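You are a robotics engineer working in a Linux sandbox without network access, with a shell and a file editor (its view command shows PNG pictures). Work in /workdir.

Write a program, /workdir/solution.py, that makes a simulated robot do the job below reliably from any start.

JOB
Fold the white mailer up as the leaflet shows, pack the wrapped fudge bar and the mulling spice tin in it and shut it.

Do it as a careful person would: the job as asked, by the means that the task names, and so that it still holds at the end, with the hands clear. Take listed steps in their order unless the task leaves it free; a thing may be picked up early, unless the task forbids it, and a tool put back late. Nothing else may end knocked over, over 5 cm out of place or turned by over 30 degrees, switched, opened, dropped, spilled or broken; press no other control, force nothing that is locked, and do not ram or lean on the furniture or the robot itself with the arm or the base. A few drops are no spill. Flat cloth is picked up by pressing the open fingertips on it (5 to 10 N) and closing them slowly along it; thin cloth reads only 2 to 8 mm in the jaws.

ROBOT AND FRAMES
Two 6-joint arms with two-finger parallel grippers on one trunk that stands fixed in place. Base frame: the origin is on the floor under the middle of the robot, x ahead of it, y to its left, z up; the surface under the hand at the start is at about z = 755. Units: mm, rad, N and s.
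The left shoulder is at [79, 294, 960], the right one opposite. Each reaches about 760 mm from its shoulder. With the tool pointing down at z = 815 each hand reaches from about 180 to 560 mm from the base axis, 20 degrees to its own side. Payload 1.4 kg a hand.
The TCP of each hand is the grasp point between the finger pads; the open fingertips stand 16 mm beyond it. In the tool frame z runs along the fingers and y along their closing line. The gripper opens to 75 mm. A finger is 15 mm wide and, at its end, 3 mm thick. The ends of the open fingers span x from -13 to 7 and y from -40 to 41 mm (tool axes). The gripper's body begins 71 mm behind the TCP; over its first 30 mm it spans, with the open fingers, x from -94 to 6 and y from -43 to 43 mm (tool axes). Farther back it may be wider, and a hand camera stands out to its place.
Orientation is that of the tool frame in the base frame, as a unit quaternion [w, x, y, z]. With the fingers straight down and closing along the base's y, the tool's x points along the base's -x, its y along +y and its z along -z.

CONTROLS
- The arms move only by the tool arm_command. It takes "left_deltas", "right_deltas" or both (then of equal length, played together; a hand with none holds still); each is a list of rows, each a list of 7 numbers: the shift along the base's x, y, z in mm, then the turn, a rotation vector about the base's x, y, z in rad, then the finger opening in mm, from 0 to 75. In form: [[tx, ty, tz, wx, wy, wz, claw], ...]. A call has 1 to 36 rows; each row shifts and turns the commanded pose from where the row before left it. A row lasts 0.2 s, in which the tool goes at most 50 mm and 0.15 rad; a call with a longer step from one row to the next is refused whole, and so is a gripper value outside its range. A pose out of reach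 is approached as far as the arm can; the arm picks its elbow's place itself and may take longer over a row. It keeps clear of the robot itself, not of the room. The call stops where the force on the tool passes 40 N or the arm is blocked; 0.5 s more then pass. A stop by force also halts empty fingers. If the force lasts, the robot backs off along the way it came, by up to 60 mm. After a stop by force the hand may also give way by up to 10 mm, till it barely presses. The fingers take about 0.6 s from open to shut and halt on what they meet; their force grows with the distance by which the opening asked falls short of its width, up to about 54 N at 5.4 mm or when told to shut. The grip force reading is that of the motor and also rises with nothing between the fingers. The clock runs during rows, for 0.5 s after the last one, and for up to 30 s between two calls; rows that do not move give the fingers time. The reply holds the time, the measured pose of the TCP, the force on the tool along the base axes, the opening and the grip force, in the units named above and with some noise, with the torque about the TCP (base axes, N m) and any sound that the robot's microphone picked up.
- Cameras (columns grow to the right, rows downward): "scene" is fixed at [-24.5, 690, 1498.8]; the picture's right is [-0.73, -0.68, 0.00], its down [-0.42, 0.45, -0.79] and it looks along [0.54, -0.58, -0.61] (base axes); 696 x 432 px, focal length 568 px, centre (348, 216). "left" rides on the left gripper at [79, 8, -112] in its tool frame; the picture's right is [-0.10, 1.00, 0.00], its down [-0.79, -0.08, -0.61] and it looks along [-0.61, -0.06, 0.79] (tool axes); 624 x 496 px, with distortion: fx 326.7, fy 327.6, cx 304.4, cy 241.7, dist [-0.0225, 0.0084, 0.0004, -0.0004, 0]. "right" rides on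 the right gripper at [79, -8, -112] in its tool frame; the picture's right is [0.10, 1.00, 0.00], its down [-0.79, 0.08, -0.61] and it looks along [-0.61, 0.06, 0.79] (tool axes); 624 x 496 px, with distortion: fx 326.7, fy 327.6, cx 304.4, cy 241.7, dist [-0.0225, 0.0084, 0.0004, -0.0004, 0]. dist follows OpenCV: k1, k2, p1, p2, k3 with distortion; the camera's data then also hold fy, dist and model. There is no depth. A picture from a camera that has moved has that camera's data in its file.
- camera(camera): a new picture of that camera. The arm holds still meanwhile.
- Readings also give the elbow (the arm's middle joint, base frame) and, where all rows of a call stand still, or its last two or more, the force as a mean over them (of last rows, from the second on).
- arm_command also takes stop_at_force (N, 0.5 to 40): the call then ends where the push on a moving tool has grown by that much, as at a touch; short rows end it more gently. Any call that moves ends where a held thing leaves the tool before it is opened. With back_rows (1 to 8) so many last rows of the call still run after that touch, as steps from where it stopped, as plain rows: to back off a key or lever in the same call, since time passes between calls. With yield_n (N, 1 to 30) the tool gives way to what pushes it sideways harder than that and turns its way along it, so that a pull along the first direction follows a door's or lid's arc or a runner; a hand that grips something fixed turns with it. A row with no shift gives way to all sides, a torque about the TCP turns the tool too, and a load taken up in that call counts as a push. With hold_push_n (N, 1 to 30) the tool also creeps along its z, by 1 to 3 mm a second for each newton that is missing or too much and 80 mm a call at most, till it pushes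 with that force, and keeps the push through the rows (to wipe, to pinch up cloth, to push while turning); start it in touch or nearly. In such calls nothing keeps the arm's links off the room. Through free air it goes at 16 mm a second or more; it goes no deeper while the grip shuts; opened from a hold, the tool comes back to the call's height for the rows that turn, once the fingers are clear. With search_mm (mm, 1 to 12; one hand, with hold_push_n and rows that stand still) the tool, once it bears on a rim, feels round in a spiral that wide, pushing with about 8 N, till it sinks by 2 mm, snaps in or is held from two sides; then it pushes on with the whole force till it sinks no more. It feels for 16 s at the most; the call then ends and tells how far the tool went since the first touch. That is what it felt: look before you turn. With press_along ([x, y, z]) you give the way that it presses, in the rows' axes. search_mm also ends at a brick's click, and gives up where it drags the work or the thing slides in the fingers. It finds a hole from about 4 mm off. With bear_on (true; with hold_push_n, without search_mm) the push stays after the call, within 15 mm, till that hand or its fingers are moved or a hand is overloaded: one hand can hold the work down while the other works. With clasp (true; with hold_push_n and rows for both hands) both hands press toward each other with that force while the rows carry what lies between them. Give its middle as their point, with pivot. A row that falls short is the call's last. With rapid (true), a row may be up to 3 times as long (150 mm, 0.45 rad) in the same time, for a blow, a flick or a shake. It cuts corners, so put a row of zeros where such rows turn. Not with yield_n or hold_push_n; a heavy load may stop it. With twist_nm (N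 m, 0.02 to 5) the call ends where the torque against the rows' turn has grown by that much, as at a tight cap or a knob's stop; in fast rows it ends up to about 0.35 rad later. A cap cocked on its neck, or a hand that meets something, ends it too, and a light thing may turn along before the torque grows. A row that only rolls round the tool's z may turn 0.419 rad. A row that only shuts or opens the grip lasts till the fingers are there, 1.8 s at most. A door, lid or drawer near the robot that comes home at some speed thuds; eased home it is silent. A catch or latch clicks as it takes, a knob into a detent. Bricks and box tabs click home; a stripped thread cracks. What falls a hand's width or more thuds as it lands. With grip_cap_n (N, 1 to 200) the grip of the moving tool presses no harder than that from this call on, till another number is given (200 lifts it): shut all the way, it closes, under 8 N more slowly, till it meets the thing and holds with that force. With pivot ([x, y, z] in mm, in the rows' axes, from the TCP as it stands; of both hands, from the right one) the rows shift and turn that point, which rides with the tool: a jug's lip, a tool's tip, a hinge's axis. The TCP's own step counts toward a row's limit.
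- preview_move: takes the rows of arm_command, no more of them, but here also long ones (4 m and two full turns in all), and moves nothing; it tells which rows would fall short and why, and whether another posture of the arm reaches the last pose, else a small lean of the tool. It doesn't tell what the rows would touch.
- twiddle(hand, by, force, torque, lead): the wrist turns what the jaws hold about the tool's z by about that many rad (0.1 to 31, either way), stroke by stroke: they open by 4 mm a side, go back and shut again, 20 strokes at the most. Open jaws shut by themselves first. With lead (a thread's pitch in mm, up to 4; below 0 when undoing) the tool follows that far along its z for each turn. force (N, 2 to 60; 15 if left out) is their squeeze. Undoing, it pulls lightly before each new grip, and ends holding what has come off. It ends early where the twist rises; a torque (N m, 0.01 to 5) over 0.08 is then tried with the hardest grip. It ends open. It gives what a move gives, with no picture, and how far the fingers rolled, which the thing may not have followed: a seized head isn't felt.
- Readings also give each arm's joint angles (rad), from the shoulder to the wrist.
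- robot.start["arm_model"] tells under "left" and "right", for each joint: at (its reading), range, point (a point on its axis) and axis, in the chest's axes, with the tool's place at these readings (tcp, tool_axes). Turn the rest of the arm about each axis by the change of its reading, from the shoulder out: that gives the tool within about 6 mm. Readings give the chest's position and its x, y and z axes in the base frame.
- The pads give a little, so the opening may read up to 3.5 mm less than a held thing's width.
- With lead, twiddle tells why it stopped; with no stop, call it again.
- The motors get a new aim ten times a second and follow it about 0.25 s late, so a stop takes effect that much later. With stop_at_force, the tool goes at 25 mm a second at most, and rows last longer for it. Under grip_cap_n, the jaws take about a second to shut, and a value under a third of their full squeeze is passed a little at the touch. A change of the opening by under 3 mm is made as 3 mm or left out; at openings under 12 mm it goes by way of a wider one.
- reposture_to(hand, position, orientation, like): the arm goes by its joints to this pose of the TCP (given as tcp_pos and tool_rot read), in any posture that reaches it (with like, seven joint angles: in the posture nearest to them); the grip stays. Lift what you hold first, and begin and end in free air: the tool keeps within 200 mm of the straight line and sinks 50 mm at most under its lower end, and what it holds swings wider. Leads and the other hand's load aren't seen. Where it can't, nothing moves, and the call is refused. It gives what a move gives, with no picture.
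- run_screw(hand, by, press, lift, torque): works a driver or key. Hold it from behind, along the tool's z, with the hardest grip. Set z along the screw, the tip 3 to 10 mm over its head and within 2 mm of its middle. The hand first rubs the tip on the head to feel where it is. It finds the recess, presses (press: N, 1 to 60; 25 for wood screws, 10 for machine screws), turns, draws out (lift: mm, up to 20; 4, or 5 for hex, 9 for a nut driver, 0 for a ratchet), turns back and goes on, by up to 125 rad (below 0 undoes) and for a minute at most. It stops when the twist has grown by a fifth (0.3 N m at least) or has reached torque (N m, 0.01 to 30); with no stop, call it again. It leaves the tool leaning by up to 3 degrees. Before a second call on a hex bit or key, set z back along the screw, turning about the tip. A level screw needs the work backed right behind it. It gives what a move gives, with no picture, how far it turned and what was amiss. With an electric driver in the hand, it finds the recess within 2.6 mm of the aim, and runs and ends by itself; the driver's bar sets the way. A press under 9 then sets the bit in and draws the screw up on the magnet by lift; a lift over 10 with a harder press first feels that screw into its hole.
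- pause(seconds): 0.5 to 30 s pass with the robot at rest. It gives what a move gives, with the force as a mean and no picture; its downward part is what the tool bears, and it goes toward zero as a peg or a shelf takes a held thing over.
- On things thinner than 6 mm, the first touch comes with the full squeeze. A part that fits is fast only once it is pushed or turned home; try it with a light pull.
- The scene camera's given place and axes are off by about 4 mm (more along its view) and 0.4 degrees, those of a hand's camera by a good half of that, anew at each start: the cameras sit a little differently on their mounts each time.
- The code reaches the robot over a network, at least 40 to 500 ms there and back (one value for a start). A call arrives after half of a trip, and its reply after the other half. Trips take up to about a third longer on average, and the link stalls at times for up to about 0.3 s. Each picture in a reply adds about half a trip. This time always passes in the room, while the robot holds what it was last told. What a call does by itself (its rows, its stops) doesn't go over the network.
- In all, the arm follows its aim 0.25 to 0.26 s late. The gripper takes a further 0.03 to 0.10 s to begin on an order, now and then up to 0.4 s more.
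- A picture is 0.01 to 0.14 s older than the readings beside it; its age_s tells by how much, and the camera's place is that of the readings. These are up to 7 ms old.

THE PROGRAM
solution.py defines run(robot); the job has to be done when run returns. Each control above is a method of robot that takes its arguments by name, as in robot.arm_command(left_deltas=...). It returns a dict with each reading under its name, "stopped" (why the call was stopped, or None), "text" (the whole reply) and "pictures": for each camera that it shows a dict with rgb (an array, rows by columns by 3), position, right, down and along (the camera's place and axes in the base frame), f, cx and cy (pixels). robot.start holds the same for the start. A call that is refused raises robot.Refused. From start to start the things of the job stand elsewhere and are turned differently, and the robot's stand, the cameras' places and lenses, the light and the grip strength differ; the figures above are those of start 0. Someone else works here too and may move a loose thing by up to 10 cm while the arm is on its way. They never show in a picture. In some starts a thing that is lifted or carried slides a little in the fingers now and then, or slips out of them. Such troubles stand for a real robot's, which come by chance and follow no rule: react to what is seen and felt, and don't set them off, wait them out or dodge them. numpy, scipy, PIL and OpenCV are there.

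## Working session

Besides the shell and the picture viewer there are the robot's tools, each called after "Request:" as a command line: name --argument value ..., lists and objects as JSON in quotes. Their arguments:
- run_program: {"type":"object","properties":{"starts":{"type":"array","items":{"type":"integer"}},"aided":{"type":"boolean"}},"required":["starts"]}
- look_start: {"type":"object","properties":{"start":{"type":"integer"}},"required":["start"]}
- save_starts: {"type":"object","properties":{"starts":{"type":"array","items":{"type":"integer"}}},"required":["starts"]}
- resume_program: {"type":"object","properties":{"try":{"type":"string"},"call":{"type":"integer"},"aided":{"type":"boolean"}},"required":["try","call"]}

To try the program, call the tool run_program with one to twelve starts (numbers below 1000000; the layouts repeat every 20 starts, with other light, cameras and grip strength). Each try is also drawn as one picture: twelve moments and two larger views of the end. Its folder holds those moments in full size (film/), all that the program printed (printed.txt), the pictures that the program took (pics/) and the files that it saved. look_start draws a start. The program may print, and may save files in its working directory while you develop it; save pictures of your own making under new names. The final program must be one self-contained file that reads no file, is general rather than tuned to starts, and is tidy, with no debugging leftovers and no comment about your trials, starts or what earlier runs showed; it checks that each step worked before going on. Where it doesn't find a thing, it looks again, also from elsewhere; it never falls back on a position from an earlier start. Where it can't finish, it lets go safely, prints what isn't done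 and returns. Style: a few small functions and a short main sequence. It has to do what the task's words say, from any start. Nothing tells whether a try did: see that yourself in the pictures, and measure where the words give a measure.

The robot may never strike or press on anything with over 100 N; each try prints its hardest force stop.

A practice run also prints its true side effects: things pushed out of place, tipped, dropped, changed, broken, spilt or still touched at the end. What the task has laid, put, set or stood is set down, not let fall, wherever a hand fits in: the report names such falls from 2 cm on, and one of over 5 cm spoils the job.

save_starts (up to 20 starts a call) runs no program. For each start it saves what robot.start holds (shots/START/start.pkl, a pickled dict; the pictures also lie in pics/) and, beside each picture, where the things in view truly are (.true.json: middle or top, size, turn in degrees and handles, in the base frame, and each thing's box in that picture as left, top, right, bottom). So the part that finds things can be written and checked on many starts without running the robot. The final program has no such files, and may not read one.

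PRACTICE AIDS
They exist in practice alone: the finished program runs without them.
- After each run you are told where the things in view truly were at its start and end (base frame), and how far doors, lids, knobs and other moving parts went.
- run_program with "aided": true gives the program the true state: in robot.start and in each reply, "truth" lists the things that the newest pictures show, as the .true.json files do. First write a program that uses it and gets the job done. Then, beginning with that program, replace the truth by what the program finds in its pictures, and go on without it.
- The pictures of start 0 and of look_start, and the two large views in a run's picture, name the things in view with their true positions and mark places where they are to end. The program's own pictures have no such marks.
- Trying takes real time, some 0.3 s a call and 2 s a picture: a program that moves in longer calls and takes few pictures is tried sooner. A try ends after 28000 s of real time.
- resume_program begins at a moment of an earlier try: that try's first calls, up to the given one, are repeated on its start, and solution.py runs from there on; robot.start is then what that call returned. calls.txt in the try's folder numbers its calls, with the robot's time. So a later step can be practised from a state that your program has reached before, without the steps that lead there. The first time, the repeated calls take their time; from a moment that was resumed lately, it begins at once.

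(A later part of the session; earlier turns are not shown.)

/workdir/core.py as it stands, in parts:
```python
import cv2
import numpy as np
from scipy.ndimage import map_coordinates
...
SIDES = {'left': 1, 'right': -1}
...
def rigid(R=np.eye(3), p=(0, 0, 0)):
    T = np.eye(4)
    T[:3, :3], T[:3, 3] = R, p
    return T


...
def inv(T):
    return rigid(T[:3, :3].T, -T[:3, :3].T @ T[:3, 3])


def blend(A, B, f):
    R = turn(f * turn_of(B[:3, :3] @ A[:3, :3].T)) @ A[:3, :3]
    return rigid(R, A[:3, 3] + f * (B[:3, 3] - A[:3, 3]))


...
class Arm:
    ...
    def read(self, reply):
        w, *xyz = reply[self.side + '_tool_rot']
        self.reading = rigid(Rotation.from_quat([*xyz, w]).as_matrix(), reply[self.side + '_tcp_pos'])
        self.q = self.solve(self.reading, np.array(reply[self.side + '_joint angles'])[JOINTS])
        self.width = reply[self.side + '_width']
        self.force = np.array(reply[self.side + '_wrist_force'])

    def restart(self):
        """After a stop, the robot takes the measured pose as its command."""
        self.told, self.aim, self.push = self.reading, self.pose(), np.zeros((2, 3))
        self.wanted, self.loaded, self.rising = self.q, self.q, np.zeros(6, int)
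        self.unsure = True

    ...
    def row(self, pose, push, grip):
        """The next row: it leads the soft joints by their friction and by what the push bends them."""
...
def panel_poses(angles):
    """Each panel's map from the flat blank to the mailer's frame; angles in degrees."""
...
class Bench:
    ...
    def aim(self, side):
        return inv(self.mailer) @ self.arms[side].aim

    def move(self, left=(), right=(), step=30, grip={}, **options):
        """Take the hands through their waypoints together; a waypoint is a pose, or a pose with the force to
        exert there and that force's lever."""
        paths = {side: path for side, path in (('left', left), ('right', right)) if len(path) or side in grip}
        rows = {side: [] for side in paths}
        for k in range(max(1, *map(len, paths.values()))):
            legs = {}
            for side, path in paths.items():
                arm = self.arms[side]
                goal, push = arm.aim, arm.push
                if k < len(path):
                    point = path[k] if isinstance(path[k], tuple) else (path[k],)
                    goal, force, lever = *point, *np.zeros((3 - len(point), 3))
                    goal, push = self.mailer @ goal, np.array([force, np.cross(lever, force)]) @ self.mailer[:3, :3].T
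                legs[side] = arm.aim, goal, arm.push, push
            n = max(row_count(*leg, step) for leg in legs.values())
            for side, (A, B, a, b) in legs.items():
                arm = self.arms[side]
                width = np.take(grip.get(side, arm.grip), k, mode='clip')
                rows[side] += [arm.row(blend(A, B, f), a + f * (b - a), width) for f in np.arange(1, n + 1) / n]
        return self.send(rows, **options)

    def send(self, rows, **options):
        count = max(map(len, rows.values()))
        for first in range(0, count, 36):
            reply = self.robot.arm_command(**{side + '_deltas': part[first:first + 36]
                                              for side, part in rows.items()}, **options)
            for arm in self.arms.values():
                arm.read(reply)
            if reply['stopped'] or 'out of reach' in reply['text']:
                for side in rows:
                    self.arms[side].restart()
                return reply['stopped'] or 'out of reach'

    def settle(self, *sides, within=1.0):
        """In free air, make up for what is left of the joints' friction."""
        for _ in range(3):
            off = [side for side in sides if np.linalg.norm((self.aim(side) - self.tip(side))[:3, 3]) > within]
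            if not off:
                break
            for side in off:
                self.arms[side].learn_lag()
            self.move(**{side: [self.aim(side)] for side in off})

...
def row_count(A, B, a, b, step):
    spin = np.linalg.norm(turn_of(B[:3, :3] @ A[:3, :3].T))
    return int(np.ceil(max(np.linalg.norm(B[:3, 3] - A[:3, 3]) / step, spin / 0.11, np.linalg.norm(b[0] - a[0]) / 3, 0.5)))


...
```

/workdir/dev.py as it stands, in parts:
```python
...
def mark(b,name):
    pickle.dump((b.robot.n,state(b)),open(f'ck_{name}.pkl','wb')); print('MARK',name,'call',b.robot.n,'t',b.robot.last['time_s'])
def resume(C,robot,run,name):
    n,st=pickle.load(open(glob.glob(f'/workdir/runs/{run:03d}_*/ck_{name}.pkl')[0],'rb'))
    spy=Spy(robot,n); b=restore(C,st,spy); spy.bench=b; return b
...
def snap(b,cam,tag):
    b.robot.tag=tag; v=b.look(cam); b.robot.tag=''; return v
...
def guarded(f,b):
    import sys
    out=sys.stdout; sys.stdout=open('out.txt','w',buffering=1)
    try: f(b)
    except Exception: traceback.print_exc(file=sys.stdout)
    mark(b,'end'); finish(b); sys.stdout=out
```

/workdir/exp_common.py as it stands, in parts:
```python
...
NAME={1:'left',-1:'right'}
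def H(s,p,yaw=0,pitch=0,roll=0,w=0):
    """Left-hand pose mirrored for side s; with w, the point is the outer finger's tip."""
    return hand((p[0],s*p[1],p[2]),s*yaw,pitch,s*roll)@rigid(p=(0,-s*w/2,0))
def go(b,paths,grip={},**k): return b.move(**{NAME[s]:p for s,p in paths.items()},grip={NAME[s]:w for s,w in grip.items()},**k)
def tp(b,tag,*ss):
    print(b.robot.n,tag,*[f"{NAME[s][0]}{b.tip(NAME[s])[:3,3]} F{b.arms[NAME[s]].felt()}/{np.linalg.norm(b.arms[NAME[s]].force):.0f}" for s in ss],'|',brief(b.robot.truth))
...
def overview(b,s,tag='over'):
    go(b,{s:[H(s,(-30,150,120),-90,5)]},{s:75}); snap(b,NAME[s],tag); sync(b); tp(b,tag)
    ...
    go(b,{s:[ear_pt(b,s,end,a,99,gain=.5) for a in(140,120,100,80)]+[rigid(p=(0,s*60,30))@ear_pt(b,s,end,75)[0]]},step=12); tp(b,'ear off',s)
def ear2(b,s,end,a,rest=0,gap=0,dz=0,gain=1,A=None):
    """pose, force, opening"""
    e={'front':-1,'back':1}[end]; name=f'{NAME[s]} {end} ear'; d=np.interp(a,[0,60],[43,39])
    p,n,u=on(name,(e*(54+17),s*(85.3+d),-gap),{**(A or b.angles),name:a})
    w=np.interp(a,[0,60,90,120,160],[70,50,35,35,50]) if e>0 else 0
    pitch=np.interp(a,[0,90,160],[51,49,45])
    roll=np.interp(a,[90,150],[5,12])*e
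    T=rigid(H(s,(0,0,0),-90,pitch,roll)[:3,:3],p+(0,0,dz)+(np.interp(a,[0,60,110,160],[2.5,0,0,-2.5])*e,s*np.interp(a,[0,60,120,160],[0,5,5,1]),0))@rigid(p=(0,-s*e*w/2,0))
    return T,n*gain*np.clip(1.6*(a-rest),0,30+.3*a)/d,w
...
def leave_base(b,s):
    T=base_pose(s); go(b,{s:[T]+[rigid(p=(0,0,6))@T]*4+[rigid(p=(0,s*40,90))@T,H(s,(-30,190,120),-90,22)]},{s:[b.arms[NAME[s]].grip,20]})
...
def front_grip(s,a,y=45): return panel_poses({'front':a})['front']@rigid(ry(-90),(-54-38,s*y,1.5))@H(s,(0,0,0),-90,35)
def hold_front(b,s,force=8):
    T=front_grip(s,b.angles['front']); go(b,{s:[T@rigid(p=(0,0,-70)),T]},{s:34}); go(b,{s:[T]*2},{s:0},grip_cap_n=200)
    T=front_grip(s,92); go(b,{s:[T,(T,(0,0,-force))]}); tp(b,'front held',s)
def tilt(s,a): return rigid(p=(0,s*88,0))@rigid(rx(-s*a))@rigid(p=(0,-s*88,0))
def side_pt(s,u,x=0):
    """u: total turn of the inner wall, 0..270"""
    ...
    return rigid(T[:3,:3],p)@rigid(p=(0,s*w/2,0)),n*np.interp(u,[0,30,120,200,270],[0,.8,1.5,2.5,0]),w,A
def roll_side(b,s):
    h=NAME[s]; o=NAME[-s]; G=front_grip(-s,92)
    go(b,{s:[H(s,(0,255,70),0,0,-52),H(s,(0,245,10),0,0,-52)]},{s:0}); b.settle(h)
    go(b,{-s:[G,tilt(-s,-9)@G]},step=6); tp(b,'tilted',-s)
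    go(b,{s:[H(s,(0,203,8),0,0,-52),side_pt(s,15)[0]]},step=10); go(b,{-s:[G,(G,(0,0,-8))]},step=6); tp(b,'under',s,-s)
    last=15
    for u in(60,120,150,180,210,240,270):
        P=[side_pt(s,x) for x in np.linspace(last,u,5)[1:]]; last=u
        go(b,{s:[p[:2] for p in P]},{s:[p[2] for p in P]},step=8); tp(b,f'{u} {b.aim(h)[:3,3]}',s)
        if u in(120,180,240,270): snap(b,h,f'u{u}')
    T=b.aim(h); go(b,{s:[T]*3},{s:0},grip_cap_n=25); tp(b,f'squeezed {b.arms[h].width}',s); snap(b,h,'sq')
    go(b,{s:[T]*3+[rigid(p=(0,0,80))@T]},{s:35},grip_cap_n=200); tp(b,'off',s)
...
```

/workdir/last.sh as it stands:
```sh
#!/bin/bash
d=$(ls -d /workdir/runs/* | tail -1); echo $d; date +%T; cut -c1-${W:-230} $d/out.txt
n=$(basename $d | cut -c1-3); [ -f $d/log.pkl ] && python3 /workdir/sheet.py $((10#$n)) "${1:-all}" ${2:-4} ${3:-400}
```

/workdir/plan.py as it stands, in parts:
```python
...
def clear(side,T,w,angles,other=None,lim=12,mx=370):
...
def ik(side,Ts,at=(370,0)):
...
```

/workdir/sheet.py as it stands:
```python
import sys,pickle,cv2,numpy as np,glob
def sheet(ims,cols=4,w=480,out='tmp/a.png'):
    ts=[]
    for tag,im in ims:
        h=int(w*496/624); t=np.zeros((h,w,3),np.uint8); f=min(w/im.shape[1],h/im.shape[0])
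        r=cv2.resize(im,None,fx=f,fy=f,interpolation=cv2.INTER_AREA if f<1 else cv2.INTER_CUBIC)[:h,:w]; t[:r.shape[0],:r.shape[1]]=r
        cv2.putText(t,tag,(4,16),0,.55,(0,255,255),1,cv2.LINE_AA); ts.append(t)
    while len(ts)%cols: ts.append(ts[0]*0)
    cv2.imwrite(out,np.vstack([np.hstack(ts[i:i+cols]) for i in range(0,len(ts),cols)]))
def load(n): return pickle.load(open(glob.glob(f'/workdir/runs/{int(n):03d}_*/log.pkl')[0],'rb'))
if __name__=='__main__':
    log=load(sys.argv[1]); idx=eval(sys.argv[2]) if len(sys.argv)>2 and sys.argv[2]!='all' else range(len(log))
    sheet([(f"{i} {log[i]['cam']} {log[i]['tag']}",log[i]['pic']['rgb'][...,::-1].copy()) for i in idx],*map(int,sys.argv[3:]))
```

```bash
cd /workdir && ./last.sh all 5 360
```

```text
/workdir/runs/042_start1
21:35:39
114 held r[ -3.3 -26.1   0.6] F[ -0.    0.6 -20.1]/23 | M383,5,0 y3 t0 back=78 front=82 LBE=-9 LFE=-12 LW=23 lid=-4 RBE=-9 RFE=-12
118 twisted [ 64.4 102.5 119.2] l[ 77.1 104.  114.9] F[-1.8  0.4  1.7]/4 | M383,6,0 y4 t0 back=75 flap=-22 front=82 LBE=-9 LW=-13 lid=10 RBE=-9 RFE=-12
119 flat l[ 59.8 142.4 163.5] F[-0.2  0.1  0.6]/2 | M382,6,0 y4 t0 back=79 flap=-11 front=81 LBE=-9 LW=3 lid=1 RBE=-9 RFE=-12
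121 over | M382,6,0 y4 t0 back=79 front=81 LFE=-12 LW=3 lid=1 RBE=-9 RFE=-12
124 at l[ 90.  126.3  23.7] F[-0.4  0.1  0.5]/2 | M383,6,0 y4 t0 back=76 front=81 LBE=-9 lid=1 RBE=-9 RFE=-12
125 45 [ 41.2 114.2  31.3] l[ 47.3 112.4  35.6] F[-1.4 -0.5 -0. ]/1 | M383,6,0 y4 t0 back=79 front=81 LBE=62 LFE=-12 lid=1 RBE=-9 RFE=-12
126 95 [26.  88.8 33.3] l[26.6 84.3 35.9] F[-0.1  0.1  0.3]/3 | M383,6,0 y4 t0 back=77 front=81 LBE=110 LFE=-12 lid=1 RBE=-9 RFE=-12
128 top [41.5 56.2 29.9] l[48.4 53.8 35.9] F[ 1.5 -0.8 -1.2]/3 | M383,6,0 y4 t0 back=67 front=81 LBE=154 LFE=-12 lid=1 RBE=-9 RFE=-12
131 off l[ 25.1 166.6  58.4] F[ 1.3 -1.3 -1.9]/3 | M383,6,0 y4 t0 back=67 front=81 LBE=92 LFE=-12 RBE=-9 RFE=-12
135 at l[-86.  125.8  24.1] F[ 0.2 -0.1 -0.3]/3 | M383,6,0 y4 t0 back=67 front=81 LBE=92 LFE=-12 lid=1 RBE=-9 RFE=-12
136 45 [-38.7 114.2  30.7] l[-43.6 115.   31.1] F[ 1.4 -0.8 -1. ]/3 | M383,6,0 y4 t0 back=67 front=82 LBE=92 LFE=53 lid=1 RBE=-9 RFE=-12
137 95 [-24.9  88.8  32.3] l[-22.9  86.7  34.5] F[-0.2 -1.  -0.4]/2 | M383,6,0 y4 t0 back=67 front=81 LBE=92 LFE=108 RBE=-9 RFE=-12
139 top [-40.6  56.2  29.5] l[-47.5  54.8  28.5] F[-0.6 -0.1  0.2]/3 | M383,6,0 y4 t0 back=67 front=74 LBE=92 LFE=164 lid=1 RBE=-9 RFE=-12
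142 off l[-29.3 165.8  55.7] F[0.3 0.2 0.6]/2 | M383,6,0 y4 t0 back=67 front=74 LBE=92 LFE=98 lid=1 RBE=-9 RFE=-12
144 over | M383,6,0 y4 t0 back=67 front=74 LBE=92 LFE=98 lid=1 RBE=-9 RFE=-12
148 held l[-5.5 26.8 -2.1] F[ -0.2   0.1 -18.8]/20 | M383,6,0 y4 t0 back=67 front=74 LBE=92 LFE=98 lid=1 RBE=-9 RFE=-12
150 over | M383,6,0 y4 t0 back=67 front=74 LBE=92 LFE=98 lid=1 RFE=-12
152 at r[  93.5 -126.7   18.3] F[ 1.1  0.5 -0.6]/1 | M383,6,0 y4 t0 back=67 front=74 LBE=92 LFE=98 lid=1 RBE=-9
153 45 [  48.  -114.2   34.4] r[  52.  -122.9   32.5] F[-0.9  1.8 -0.1]/3 | M383,6,0 y4 t0 back=80 front=74 LBE=92 LFE=98 lid=1 RBE=32 RFE=-12
154 95 [ 33.5 -88.8  38.7] r[ 34.4 -88.6  38.1] F[0.4 1.3 0.2]/2 | M383,6,0 y4 t0 back=78 front=74 LBE=92 LFE=98 lid=1 RBE=101 RFE=-12
156 top [ 47.9 -56.2  31.4] r[ 54.6 -56.7  34.6] F[ 1.3  1.1 -1. ]/4 | M383,6,0 y4 t0 back=61 front=74 LBE=92 LFE=98 lid=1 RBE=158 RFE=-12
159 off r[  38.2 -166.    63.1] F[-0.5 -0.2  1. ]/3 | M383,6,0 y4 t0 back=64 front=74 LBE=92 LFE=98 RBE=94 RFE=-12
162 at r[ -88.5 -125.4   20.9] F[ 0.  -0.1  0.2]/1 | M383,6,0 y4 t0 back=64 front=74 LBE=92 LFE=98 lid=1 RBE=94 RFE=-11
163 45 [ -42.7 -114.2   32.9] r[ -41.6 -113.8   34.5] F[ 0.9  1.5 -0.9]/3 | M383,6,0 y4 t0 back=64 front=80 LBE=92 LFE=98 lid=1 RBE=94 RFE=53
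164 95 [-29.3 -88.8  36. ] r[-23.3 -83.9  41. ] F[-0.7  1.2 -1. ]/2 | M383,6,0 y4 t0 back=64 front=80 LBE=92 LFE=98 RBE=94 RFE=104
166 top [-44.4 -56.2  30.7] r[-54.  -56.5  29.2] F[-0.8  0.1 -0.4]/3 | M383,6,0 y4 t0 back=64 front=72 LBE=92 LFE=98 lid=1 RBE=94 RFE=163
169 off r[ -25.4 -166.5   64. ] F[-0.2  1.4 -1.8]/1 | M383,6,0 y4 t0 back=64 front=72 LBE=92 LFE=98 lid=1 RBE=94 RFE=97
171 over | M383,6,0 y4 t0 back=64 front=72 LBE=92 LFE=98 lid=1 RBE=94 RFE=97
Traceback (most recent call last):
  File "/workdir/dev.py", line 59, in guarded
    try: f(b)
         ~^^^
  File "solution.py", line 11, in main
    if s<0: go(b,{1:[(b.aim('left'),(0,0,-10))]*3},{1:20}); nudge_back(b,-1); go(b,{s:[H(s,(-30,190,120),-90,22)]},{s:20})
                                                            ~~~~~~~~~~^^^^^^
  File "/workdir/exp_common.py", line 220, in nudge_back
    go(b,{s:[T@rigid(p=(0,0,-90)),T]},{s:44}); go(b,{s:[P(r),(P(101),(-1,0,0))]},step=10); wait(b,3); tp(b,'nudged',s)
    ~~^^^^^^^^^^^^^^^^^^^^^^^^^^^^^^^^^^^^^^^
  File "/workdir/exp_common.py", line 28, in go
    def go(b,paths,grip={},**k): return b.move(**{NAME[s]:p for s,p in paths.items()},grip={NAME[s]:w for s,w in grip.items()},**k)
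                                        ~~~~~~^^^^^^^^^^^^^^^^^^^^^^^^^^^^^^^^^^^^^^^^^^^^^^^^^^^^^^^^^^^^^^^^^^^^^^^^^^^^^^^^^^^^^
  File "/workdir/core.py", line 425, in move
    rows[side] += [arm.row(blend(A, B, f), a + f * (b - a), width) for f in np.arange(1, n + 1) / n]
                   ~~~~~~~^^^^^^^^^^^^^^^^^^^^^^^^^^^^^^^^^^^^^^^^
  File "/workdir/core.py", line 148, in row
    self.wanted = self.joints_for(pose, self.wanted)
                  ~~~~~~~~~~~~~~~^^^^^^^^^^^^^^^^^^^
  File "/workdir/core.py", line 143, in joints_for
    return self.solve(rigid(p=-self.shift) @ pose @ rigid(p=-TIP), q + self.offsets) - self.offsets
           ~~~~~~~~~~^^^^^^^^^^^^^^^^^^^^^^^^^^^^^^^^^^^^^^^^^^^^^^^^^^^^^^^^^^^^^^^
  File "/workdir/core.py", line 133, in solve
    raise Stuck(f'the {self.side} hand cannot reach {goal[:3, 3].round()}')
core.Stuck: the right hand cannot reach [ 487. -128.  931.]
MARK end call 173 t 376.2
```

View /workdir/tmp/a.png

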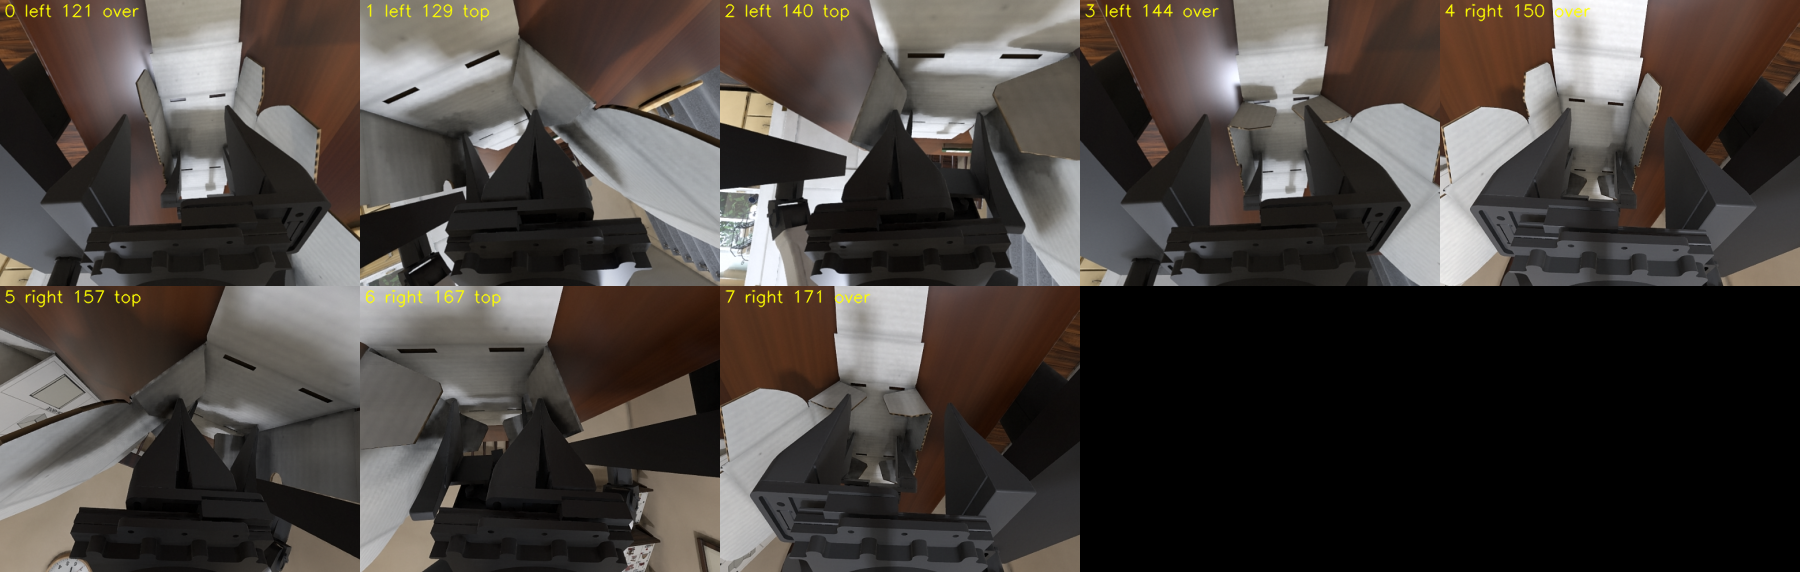

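```bash
cd /workdir && cat >> exp_common.py <<'EOF'
def ear_grip(s,back,ear):
    P=panel_poses({'back':back,f'{NAME[s]} back ear':ear})[f'{NAME[s]} back ear']; Z=panel_poses({'back':90,f'{NAME[s]} back ear':90})[f'{NAME[s]} back ear']
    return P@inv(Z)@H(s,(22,85.3,36),0,37)
def nudge_back(b,s):
    r,e=b.angles['back'],b.angles[f'{NAME[s]} back ear']; T=ear_grip(s,r,e)
    go(b,{s:[T@rigid(p=(0,0,-70)),T]},{s:34}); go(b,{s:[T]*2},{s:0},grip_cap_n=20); tp(b,'ear gripped',s)
    T=ear_grip(s,94,90); go(b,{s:[ear_grip(s,(r+94)/2,90),(T,(0,0,-2))]},step=6); tp(b,f'nudged {T[:3,3]}',s)
    go(b,{s:[T]*4+[T@rigid(p=(0,0,-70))]},{s:34},grip_cap_n=200); tp(b,'left it',s)
EOF
cat > tmp/t.py <<'EOF'
import sys; sys.path.insert(0,'/workdir')
from exp_common import *
from plan import *
A={'front':90,**{f'{h} {e} ear':95 for h in SIDES for e in('front','back')}}
O=('right',front_grip(-1,92),3)
for a in(64,80,94):
    T=ear_grip(1,a,95); print(T[:3,3],clear('left',T,34,{**A,'back':a},O),ik('left',[T@rigid(p=(0,0,-70)),T],(385,0)))
for a in(72,92): T=front_grip(-1,a); print(ik('right',[T@rigid(p=(0,0,-70)),T],(385,0)),clear('right',T,34,{**A,'front':a,'back':70}))
EOF
python3 tmp/t.py | cut -c1-200
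cat > solution.py <<'EOF'
import sys; sys.path.insert(0,'/workdir')
from exp_common import *
def main(b):
    b.arms['right'].restart(); b.settle('right')
    leave_base(b,1)
    overview(b,1); mark(b,'ears')
    hold_front(b,-1); overview(b,1); nudge_back(b,1); overview(b,1); mark(b,'gripped')
    roll_side(b,1); overview(b,1)
def run(robot): guarded(main,resume(C,robot,42,'end'))
EOF
```

```text
[40.5 82.5 46.5] body/lid:-0 body/flap:0 body/left wing:2 body/other body:42 ['q[32 36 78 58 98 36]', 'q[30 42 84 46 98 34]']
[28.6 82.5 41. ] body/lid:-0 body/flap:0 body/left wing:2 fin-1/other fin-1:40 ['q[ 39  19 107  34 109  40]', 'q[ 35  30 108  22 108  37]']
[19.8 82.5 33.7] body/lid:-0 body/flap:0 body/left wing:2 fin-1/other fin-1:41 ['q[ 46  11 127  13 121  43]', 'q[ 40  25 124  -1 118  37]']
['q[ 39  -6 145   5  73 -51]', 'q[ 43  13 142 -12  76 -48]'] 
['q[ 28  12 120  31  59 -56]', 'q[ 35  22 122  16  61 -49]'] 
```

Request:
resume_program --try "042_start1" --call 173 --aided true

```text
start 1: the program ran to its end; ended at 444 s after 37 calls; force stops 0; side effects: gift box front is still touched; picture: runs/043_start1/film.png
truly, at the start (base frame, mm): white mailer middle [325.0, 80.0, 756.0], turned -90.0 degrees; wrapped fudge bar middle [493.0, 380.0, 764.0], turned 13.0 degrees; white mailer inside top [329.0, 80.0, 758.0], turned -90.0 degrees; mulling spice tin middle [490.0, -304.0, 764.0], turned -168.0 degrees; white mailer left inner wall middle [325.0, 266.0, 756.0], turned to 0.0 degrees (shut 90.0, open 0.0); white mailer left wall top middle [325.0, 233.0, 756.0], turned to 0.0 degrees (shut 90.0, open 0.0); white mailer right inner wall middle [325.0, -106.0, 756.0], turned to 0.0 degrees (shut 90.0, open 0.0); white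 mailer left front ear middle [242.0, 189.0, 756.0], turned to -0.0 degrees (shut 90.0, open 0.0); white mailer left outer wall middle [325.0, 199.0, 756.0], turned to -0.0 degrees (shut 90.0, open 0.0); white mailer right wall top middle [325.0, -73.0, 756.0], turned to 0.0 degrees (shut 90.0, open 0.0); white mailer left back ear middle [408.0, 189.0, 756.0], turned to 0.0 degrees (shut 90.0, open 0.0); white mailer right outer wall middle [325.0, -39.0, 756.0], turned to -0.0 degrees (shut 90.0, open 0.0)
truly, at the end (base frame, mm): white mailer middle [389.0, 9.0, 758.0], turned -85.0 degrees; wrapped fudge bar middle [493.0, 380.0, 764.0], turned 13.0 degrees; white mailer inside top [393.0, 10.0, 760.0], turned -85.0 degrees; mulling spice tin middle [490.0, -304.0, 764.0], turned -168.0 degrees; white mailer right front ear middle [365.0, -75.0, 786.0], turned to 97.1 degrees (shut 90.0, open 0.0); white mailer front wall middle [335.0, 4.0, 788.0], turned to 90.2 degrees (shut 90.0, open 0.0); white mailer right back ear middle [430.0, -71.0, 789.0], turned to 94.0 degrees (shut 90.0, open 0.0); white mailer right outer wall middle [399.0, -109.0, 757.0], turned to 1.7 degrees (shut 90.0, open 0.0); white mailer left lid wing middle [450.0, 112.0, 873.0], turned to 0.0 degrees (shut 90.0, open 0.0); white mailer left front ear middle [352.0, 89.0, 789.0], turned to 94.7 degrees (shut 90.0, open 0.0); white mailer back wall middle [447.0, 14.0, 789.0], turned to 82.5 degrees (shut 90.0, open 0.0); white mailer left back ear middle [416.0, 96.0, 792.0], turned to 91.9 degrees (shut 90.0, open 0.0); white mailer right wall top middle [401.0, -143.0, 757.0], turned to -0.3 degrees (shut 90.0, open 0.0); white mailer left wall top middle [376.0, 162.0, 762.0],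 turned to 0.0 degrees (shut 90.0, open 0.0); white mailer left outer wall middle [379.0, 128.0, 761.0], turned to 0.7 degrees (shut 90.0, open 0.0); white mailer lid middle [458.0, 13.0, 871.0], turned to -0.8 degrees (shut 90.0, open 0.0)
truly, parts that move: white mailer left inner wall turns from 90 (shut) to 0 (open) degrees: 0 at the start, -0.1 to 0 on the way, -0 at the end; white mailer left wall top turns from 90 (shut) to 0 (open) degrees: 0 at the start, 0 to 0.1 on the way, 0 at the end; white mailer right inner wall turns from 90 (shut) to 0 (open) degrees: 0 at the start, 0 to 0.4 on the way, 0.3 at the end; white mailer left front ear turns from 90 (shut) to 0 (open) degrees: -0 at the start, -11.8 to 163.6 on the way, 94.7 at the end; white mailer left outer wall turns from 90 (shut) to 0 (open) degrees: -0 at the start, -0 to 4.1 on the way, 0.7 at the end; white mailer right wall top turns from 90 (shut) to 0 (open) degrees: 0 at the start, -0.4 to 0 on the way, -0.3 at the end; white mailer left back ear turns from 90 (shut) to 0 (open) degrees: 0 at the start, -8.8 to 154.5 on the way, 91.9 at the end; white mailer right outer wall turns from 90 (shut) to 0 (open) degrees: -0 at the start, -0 to 1.8 on the way, 1.7 at the end
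```

```bash
cd /workdir && ./last.sh all 5 360
```

```text
/workdir/runs/043_start1
21:45:19
176 over | M382,6,0 y4 t0 back=66 front=72 LBE=92 LFE=97 RBE=94 RFE=97
MARK ears call 176 t 381.9
179 front held r[-52.4 -44.4  43.4] F[-0.4  0.2 -9.6]/10 | M384,5,1 y4 t0 back=67 front=91 LBE=92 LFE=97 RBE=94 RFE=97
181 over | M384,5,1 y4 t0 back=67 front=91 LBE=92 LFE=97 RBE=94 RFE=97
183 ear gripped l[37.9 86.3 45.3] F[-0.2 -0.4  0.1]/2 | M385,4,0 y4 t0 back=64 front=91 LBE=92 LFE=97 lid=-1 RBE=94 RFE=97
184 nudged [19.7 85.3 33.7] l[19.3 86.8 33.1] F[ 0.4 -0.3 -2. ]/6 | M385,4,0 y4 t0 back=91 front=91 LBE=90 LFE=97 lid=-1 RBE=94 RFE=97
185 left it l[-25.8  83.9  86.6] F[0.  0.1 0.2]/4 | M385,4,1 y4 t0 back=86 front=91 LBE=90 LFE=97 lid=-1 RBE=94 RFE=97
187 over | M385,4,0 y4 t0 back=86 front=91 LBE=90 LFE=97 lid=-1 RBE=94 RFE=97
MARK gripped call 187 t 405.1
192 tilted r[-45.6 -22.4  53.5] F[ 1.  -0.6 -8. ]/7 | M394,20,7 y4 t4 back=84 front=90 LFE=97 LO=4 lid=-1 RBE=94 RFE=97
194 under l[  1.1 202.4  22.2] F[0.2 0.1 0.2]/2 r[-50.7 -38.8  44.4] F[-0.3 -1.  -8.6]/10 | M389,11,3 y5 t2 back=84 front=90 LBE=90 LFE=97 LO=1 lid=-1 RBE=94 RFE=97 RO=2
195 60 [  0.  161.4  90.4] l[  1.9 157.1  95.7] F[ 0.4  0.2 -0.5]/1 | M389,11,3 y5 t2 back=84 front=90 LBE=90 LFE=97 LO=1 RBE=94 RFE=97 RO=2
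196 120 [  0.   67.4 109.4] l[ -2.6  62.5 110.1] F[ 0.1  0.5 -0. ]/2 | M389,11,3 y5 t2 back=84 flap=-11 front=90 LBE=90 LFE=97 LO=1 lid=-1 RBE=94 RFE=97 RO=2
198 150 [ 0.  57.4 90.8] l[-5.2 55.7 86.1] F[-0.1  0.4  0.5]/1 | M389,11,3 y5 t2 back=84 front=90 LBE=90 LFE=97 LO=1 lid=-1 RBE=94 RFE=97 RO=2
199 180 [ 0.  70.9 70.5] l[-7.9 74.7 62.8] F[0.  0.4 0.3]/3 | M389,11,3 y5 t2 back=84 front=90 LBE=90 LFE=97 LO=1 lid=-1 RBE=94 RFE=97 RO=2
201 210 [ 0.  72.9 47.2] l[-7.6 82.5 39.9] F[-0.   0.3 -0. ]/2 | M389,11,3 y5 t1 back=84 front=90 LBE=90 LFE=97 LO=1 lid=-1 RBE=94 RFE=97 RO=2
202 240 [ 0.  80.4 29.7] l[-3.8 85.  27. ] F[ 0.2 -0.  -0.5]/1 | M389,11,3 y5 t1 back=84 front=90 LBE=90 LFE=97 LO=1 lid=-1 RBE=94 RFE=97 RO=2
204 270 [ 0.  86.6 22.6] l[-1.1 84.2 22.5] F[ 0.4 -0.  -0.2]/2 | M389,10,3 y5 t1 back=83 front=90 LBE=96 LFE=98 LO=1 lid=-1 RBE=94 RFE=97 RO=2
206 squeezed 2.4 l[-0.8 89.5 21.6] F[-0.  -0.6 -0.1]/2 | M389,10,2 y5 t1 back=83 front=90 LBE=95 LFE=95 LO=1 RBE=94 RFE=97 RO=2
208 off l[ -0.1  87.1 101.2] F[-0.3 -0.   0.7]/3 | M389,10,2 y5 t1 back=82 front=90 LBE=92 LFE=95 LO=1 lid=-1 RBE=94 RFE=97 RO=2
210 over | M389,9,2 y5 t1 back=82 front=90 LBE=92 LFE=95 LO=1 lid=-1 RBE=94 RFE=97 RO=2
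MARK end call 210 t 443.6
```

View /workdir/tmp/a.png

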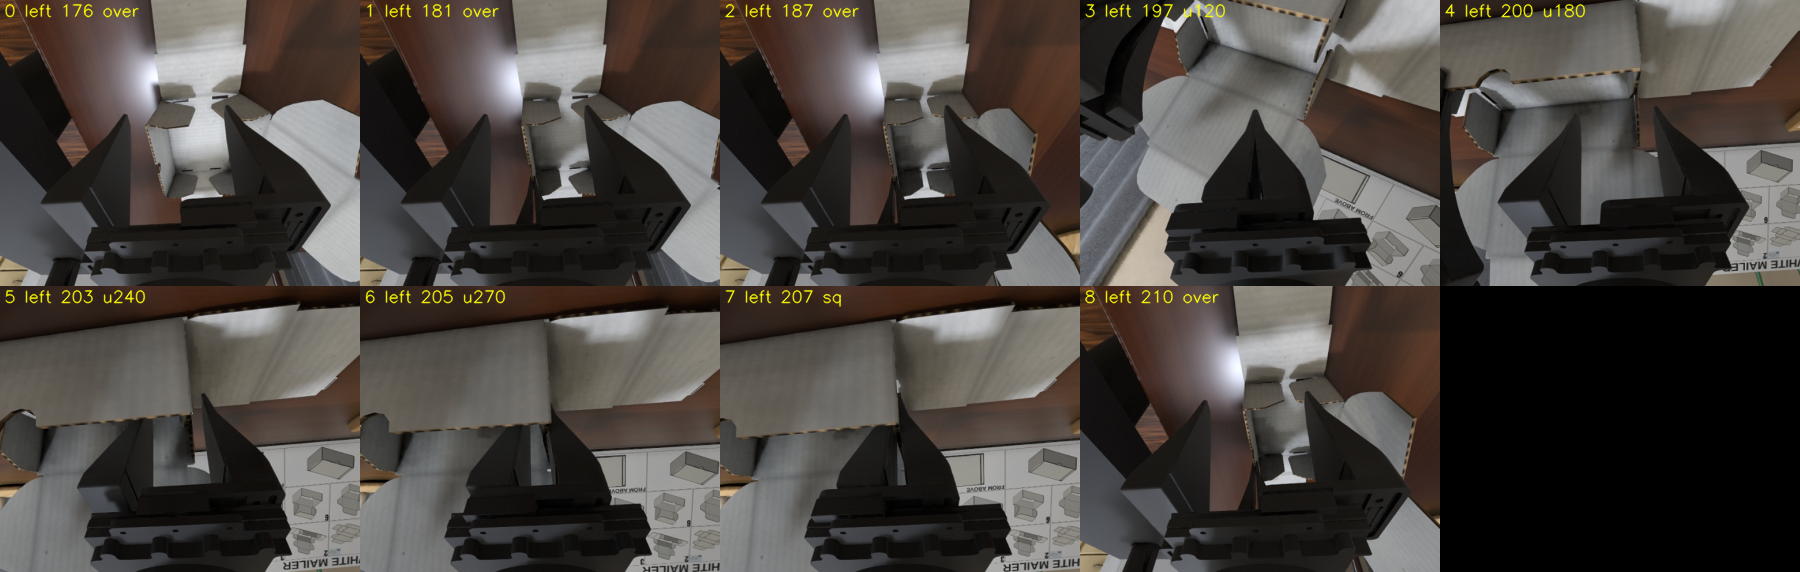

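```bash
cd /workdir && sed -i 's/tilt(-s,-9)@G/tilt(-s,9)@G/' exp_common.py
cat > solution.py <<'EOF'
import sys; sys.path.insert(0,'/workdir')
from exp_common import *
def main(b):
    roll_side(b,1); overview(b,1)
def run(robot): guarded(main,resume(C,robot,43,'gripped'))
EOF
```

```text
(no output)
```

Request:
resume_program --try "043_start1" --call 187 --aided true

```text
start 1: the program ran to its end; ended at 444 s after 23 calls; force stops 0; side effects: gift box front is still touched; picture: runs/044_start1/film.png
truly, at the start (base frame, mm): white mailer middle [325.0, 80.0, 756.0], turned -90.0 degrees; wrapped fudge bar middle [493.0, 380.0, 764.0], turned 13.0 degrees; white mailer inside top [329.0, 80.0, 758.0], turned -90.0 degrees; mulling spice tin middle [490.0, -304.0, 764.0], turned -168.0 degrees; white mailer left inner wall middle [325.0, 266.0, 756.0], turned to 0.0 degrees (shut 90.0, open 0.0); white mailer left wall top middle [325.0, 233.0, 756.0], turned to 0.0 degrees (shut 90.0, open 0.0); white mailer right inner wall middle [325.0, -106.0, 756.0], turned to 0.0 degrees (shut 90.0, open 0.0); white mailer left front ear middle [242.0, 189.0, 756.0], turned to -0.0 degrees (shut 90.0, open 0.0); white mailer left outer wall middle [325.0, 199.0, 756.0], turned to -0.0 degrees (shut 90.0, open 0.0); white mailer right wall top middle [325.0, -73.0, 756.0], turned to 0.0 degrees (shut 90.0, open 0.0); white mailer left back ear middle [408.0, 189.0, 756.0], turned to 0.0 degrees (shut 90.0, open 0.0); white mailer right outer wall middle [325.0, -39.0, 756.0], turned to -0.0 degrees (shut 90.0, open 0.0)
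truly, at the end (base frame, mm): white mailer middle [387.0, 2.0, 757.0], turned -86.0 degrees; wrapped fudge bar middle [493.0, 380.0, 764.0], turned 13.0 degrees; mulling spice tin middle [490.0, -304.0, 764.0], turned -168.0 degrees; white mailer right front ear middle [363.0, -82.0, 785.0], turned to 97.0 degrees (shut 90.0, open 0.0); white mailer front wall middle [334.0, -2.0, 787.0], turned to 91.4 degrees (shut 90.0, open 0.0); white mailer left inner wall middle [381.0, 101.0, 824.0], turned to 61.2 degrees (shut 90.0, open 0.0); white mailer left wall top middle [379.0, 128.0, 808.0], turned to 41.2 degrees (shut 90.0, open 0.0); white mailer right back ear middle [427.0, -79.0, 789.0], turned to 93.9 degrees (shut 90.0, open 0.0); white mailer right outer wall middle [395.0, -117.0, 757.0], turned to 0.6 degrees (shut 90.0, open 0.0); white mailer left lid wing middle [451.0, 105.0, 869.0], turned to 0.0 degrees (shut 90.0, open 0.0); white mailer left front ear middle [352.0, 85.0, 785.0], turned to 89.5 degrees (shut 90.0, open 0.0); white mailer left outer wall middle [380.0, 109.0, 781.0], turned to 51.0 degrees (shut 90.0, open 0.0); white mailer back wall middle [445.0, 5.0, 787.0], turned to 82.3 degrees (shut 90.0, open 0.0); white mailer right wall top middle [397.0, -151.0, 757.0], turned to 0.0 degrees (shut 90.0, open 0.0); white mailer left back ear middle [416.0, 89.0, 789.0], turned to 88.5 degrees (shut 90.0, open 0.0); white mailer lid middle [457.0, 6.0, 869.0], turned to -0.8 degrees (shut 90.0, open 0.0)
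truly, parts that move: white mailer left inner wall turns from 90 (shut) to 0 (open) degrees: 0 at the start, -0.1 to 111.4 on the way, 61.2 at the end; white mailer left wall top turns from 90 (shut) to 0 (open) degrees: 0 at the start, 0 to 77.2 on the way, 41.2 at the end; white mailer right inner wall turns from 90 (shut) to 0 (open) degrees: 0 at the start, 0 to 0.3 on the way, 0.3 at the end; white mailer left front ear turns from 90 (shut) to 0 (open) degrees: -0 at the start, -0 to 97.4 on the way, 89.5 at the end; white mailer left outer wall turns from 90 (shut) to 0 (open) degrees: -0 at the start, -0 to 90.6 on the way, 51 at the end; white mailer right wall top turns from 90 (shut) to 0 (open) degrees: 0 at the start, -0.3 to 0 on the way, 0 at the end; white mailer left back ear turns from 90 (shut) to 0 (open) degrees: 0 at the start, 0 to 92.5 on the way, 88.5 at the end; white mailer right outer wall turns from 90 (shut) to 0 (open) degrees: -0 at the start, -0 to 8.3 on the way, 0.6 at the end
```

```bash
cd /workdir && ./last.sh all 3 500
```

```text
/workdir/runs/044_start1
21:49:22
192 tilted r[-52.1 -50.7  50.8] F[-0.5  0.5 -2. ]/3 | M388,1,13 y4 t8 back=84 front=91 LFE=97 lid=-1 RBE=94 RFE=97 RO=8
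194 under l[  3.7 202.1  23.5] F[-0.5  0.2  0.2]/2 r[-54.4 -43.5  43.4] F[ 0.1  0.2 -9.8]/13 | M387,2,1 y4 t0 back=84 front=92 LBE=90 LFE=97 LI=6 LO=12 LT=7 lid=-1 RBE=94 RFE=97 RO=1
195 60 [  0.  161.4  90.4] l[  4.6 160.1  94.6] F[ 0.4 -1.3 -0.3]/3 | M387,2,1 y4 t1 back=84 front=92 LBE=90 LFE=97 LI=8 LO=47 LT=9 RBE=94 RFE=97 RO=1
196 120 [  0.   67.4 109.4] l[ -0.3  67.4 108.8] F[-0.3 -0.8 -0.3]/4 | M387,2,0 y4 t0 back=84 front=92 LBE=92 LFE=97 LI=13 LO=91 LT=15 lid=-1 RBE=94 RFE=97 RO=1
198 150 [ 0.  57.4 90.8] l[-0.2 54.  92.3] F[-0.  -0.2 -1.6]/3 | M387,2,0 y4 t0 back=84 front=92 LFE=97 LI=13 LO=91 LT=44 lid=-1 RBE=94 RFE=97 RO=1
199 180 [ 0.  70.9 70.5] l[ 0.2 63.7 71.1] F[ 0.1  1.2 -1.7]/4 | M387,2,0 y4 t0 back=84 front=92 LFE=97 LI=18 LO=90 LT=66 lid=-1 RBE=94 RFE=97 RO=1
201 210 [ 0.  72.9 47.2] l[ 0.7 67.8 48.8] F[ 0.3  1.5 -2.3]/3 | M387,2,0 y4 t0 back=84 front=91 LFE=97 LI=38 LO=89 LT=73 lid=-1 RBE=94 RFE=97 RO=1
202 240 [ 0.  80.4 29.7] l[ 2.6 74.1 35. ] F[ 1.2  0.7 -3.2]/4 | M387,2,0 y4 t0 back=84 front=91 LFE=97 LI=58 LO=88 LT=77 lid=-1 RBE=94 RFE=97 RO=1
  STOP 204 stopped in row 4 (left hand): the held thing left the tool; the commanded pose is now the measured one
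204 270 [ 4.3 85.  30.1] l[ 4.3 85.  30.1] F[0. 0. 0.]/1 | M387,2,1 y4 t0 back=84 front=91 LFE=90 LI=106 LO=90 LT=69 lid=-1 RBE=94 RFE=97 RO=1
206 squeezed 8.8 l[ 4.1 85.1 30.1] F[-0.1 -0.1 -0.1]/2 | M387,1,1 y4 t0 back=84 front=91 LFE=90 LI=111 LO=90 LT=69 lid=-1 RBE=94 RFE=97 RO=1
208 off l[  5.1  81.5 108.6] F[-0.4  0.9  1.3]/2 | M387,2,1 y4 t0 back=82 front=91 LFE=90 LI=61 LO=51 LT=41 lid=-1 RBE=94 RFE=97 RO=1
210 over | M387,2,1 y4 t0 back=82 front=91 LBE=88 LFE=90 LI=61 LO=51 LT=41 RBE=94 RFE=97 RO=1
MARK end call 210 t 443.7
```

View /workdir/tmp/a.png

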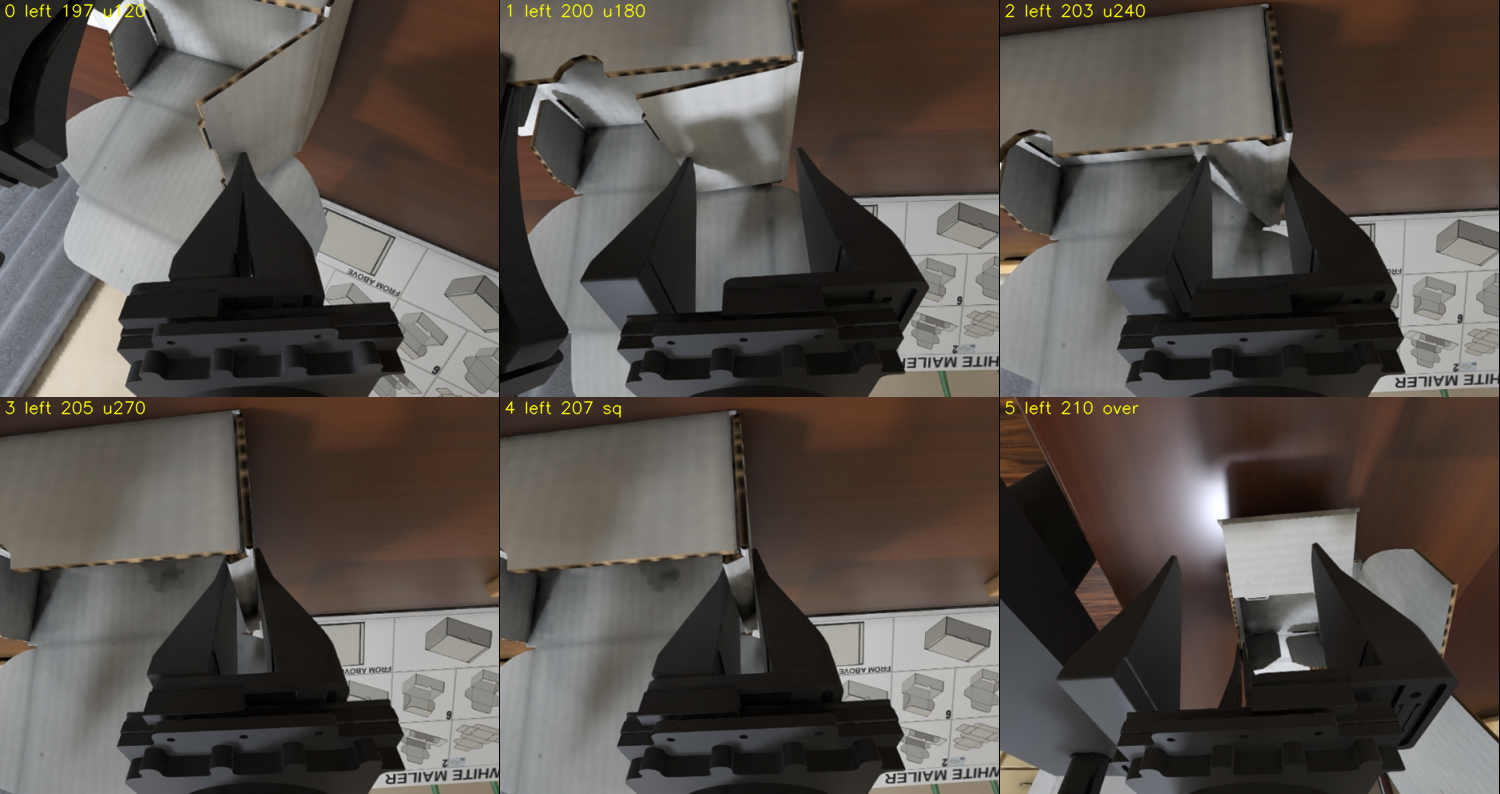

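```bash
cd /workdir && python3 - <<'EOF'
s=open('core.py').read()
a=s.index("    def move(self, left=()"); z=s.index("    def settle(self")
s=s[:a]+'''    def move(self, left=(), right=(), step=30, grip={}, **options):
        """Take the hands through their waypoints together; a waypoint is a pose, or a pose with the force to
        exert there and that force's lever."""
        paths = {side: path for side, path in (('left', left), ('right', right)) if len(path) or side in grip}
        aims = {side: [(self.arms[side].aim, self.arms[side].push, self.arms[side].grip)] for side in paths}
        for k in range(max(1, *map(len, paths.values()))):
            legs = {}
            for side, path in paths.items():
                goal, push, width = last = aims[side][-1]
                if k < len(path):
                    point = path[k] if isinstance(path[k], tuple) else (path[k],)
                    goal, force, lever = *point, *np.zeros((3 - len(point), 3))
                    goal, push = self.mailer @ goal, np.array([force, np.cross(lever, force)]) @ self.mailer[:3, :3].T
                legs[side] = last[0], goal, last[1], push
            n = max(row_count(*leg, step) for leg in legs.values())
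            for side, (A, B, a, b) in legs.items():
                width = np.take(grip.get(side, self.arms[side].grip), k, mode='clip')
                aims[side] += [(blend(A, B, f), a + f * (b - a), width) for f in np.arange(1, n + 1) / n]
        return self.send({side: part[1:] for side, part in aims.items()}, **options)

    def send(self, aims, **options):
        """Play the aims row by row. Card that gives way between the fingers ends a call early: go on from there."""
        arms = {side: copy.copy(self.arms[side]) for side in aims}
        for arm in arms.values():
            arm.lag = arm.lag.copy()
        rows = {side + '_deltas': [arms[side].row(*aim) for aim in part[:36]] for side, part in aims.items()}
        reply = self.robot.arm_command(**rows, **options)
        for side, arm in self.arms.items():
            vars(arm).update(vars(arms.get(side, arm)))
            arm.read(reply)
        stop, done = reply['stopped'] or ('out of reach' if 'out of reach' in reply['text'] else None), 36
        if stop:
            for side in aims:
                self.arms[side].restart()
            if 'left the tool' not in stop:
                return stop
            done = min(int(re.search(r'row (\\d+)', stop)[1]), max(map(len, aims.values())) - 1)
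        rest = {side: part[done:] for side, part in aims.items()}
        return self.send(rest, **options) if all(rest.values()) else None

'''+s[z:]
s=s.replace("import cv2\n","import copy\nimport re\n\nimport cv2\n",1).replace("""        for arm in arms.values():
            arm.lag = arm.lag.copy()
""","")
open('core.py','w').write(s)
s=open('exp_common.py').read()
a=s.index("def roll_side")
z=s.index("def ear2",a)
s=s[:a]+'''def roll_side(b,s):
    h=NAME[s]; G=front_grip(-s,92)
    go(b,{s:[H(s,(0,255,70),0,0,-52),H(s,(0,245,10),0,0,-52)]},{s:0}); b.settle(h)
    go(b,{-s:[G,tilt(-s,9)@G]},step=6)
    go(b,{s:[H(s,(0,203,8),0,0,-52),side_pt(s,15)[0]]},step=10); go(b,{-s:[G,(G,(0,0,-8))]},step=6); tp(b,'under',s,-s)
    P=[side_pt(s,x) for x in np.linspace(15,240,24)[1:]]
    go(b,{s:[p[:2] for p in P]},{s:[p[2] for p in P]},step=10); tp(b,f'240 {b.aim(h)[:3,3]}',s)
'''+s[z:]
open('exp_common.py','w').write(s)
EOF
cat > solution.py <<'EOF'
import sys; sys.path.insert(0,'/workdir')
from exp_common import *
def main(b):
    s=1; h='left'
    roll_side(b,1); mark(b,'u240')
    def T(z,y=85.3,roll=0,x=0): return H(s,(x,y,z),0,30,roll)
    def log(t): tp(b,f'{t} w{b.arms[h].width} {b.robot.last[h+"_finger_force"]}',s)
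    go(b,{s:[T(36,83),T(36,84.5),T(34)]},{s:[30,22,16]}); log('16')
    go(b,{s:[T(30),T(26)]},{s:12},step=2); log('12')
    go(b,{s:[T(26)]*3},{s:0},grip_cap_n=3); log('cap3')
    go(b,{s:[(T(20),(0,0,-6))]},step=2); log('down6')
    go(b,{s:[T(26)]*3},{s:0},grip_cap_n=10); log('cap10')
    go(b,{s:[(T(20),(0,0,-18))]},step=2); log('down18'); snap(b,h,'down')
    go(b,{s:[b.aim(h)]}); go(b,{s:[b.aim(h)]*3},{s:0},grip_cap_n=50); log('cap50')
    go(b,{s:[b.aim(h)]*3},{s:14},grip_cap_n=200); log('14')
    go(b,{s:[b.aim(h)]*3},{s:24}); log('24'); snap(b,h,'open')
def run(robot): guarded(main,resume(C,robot,43,'gripped'))
EOF
```

```text
(no output)
```

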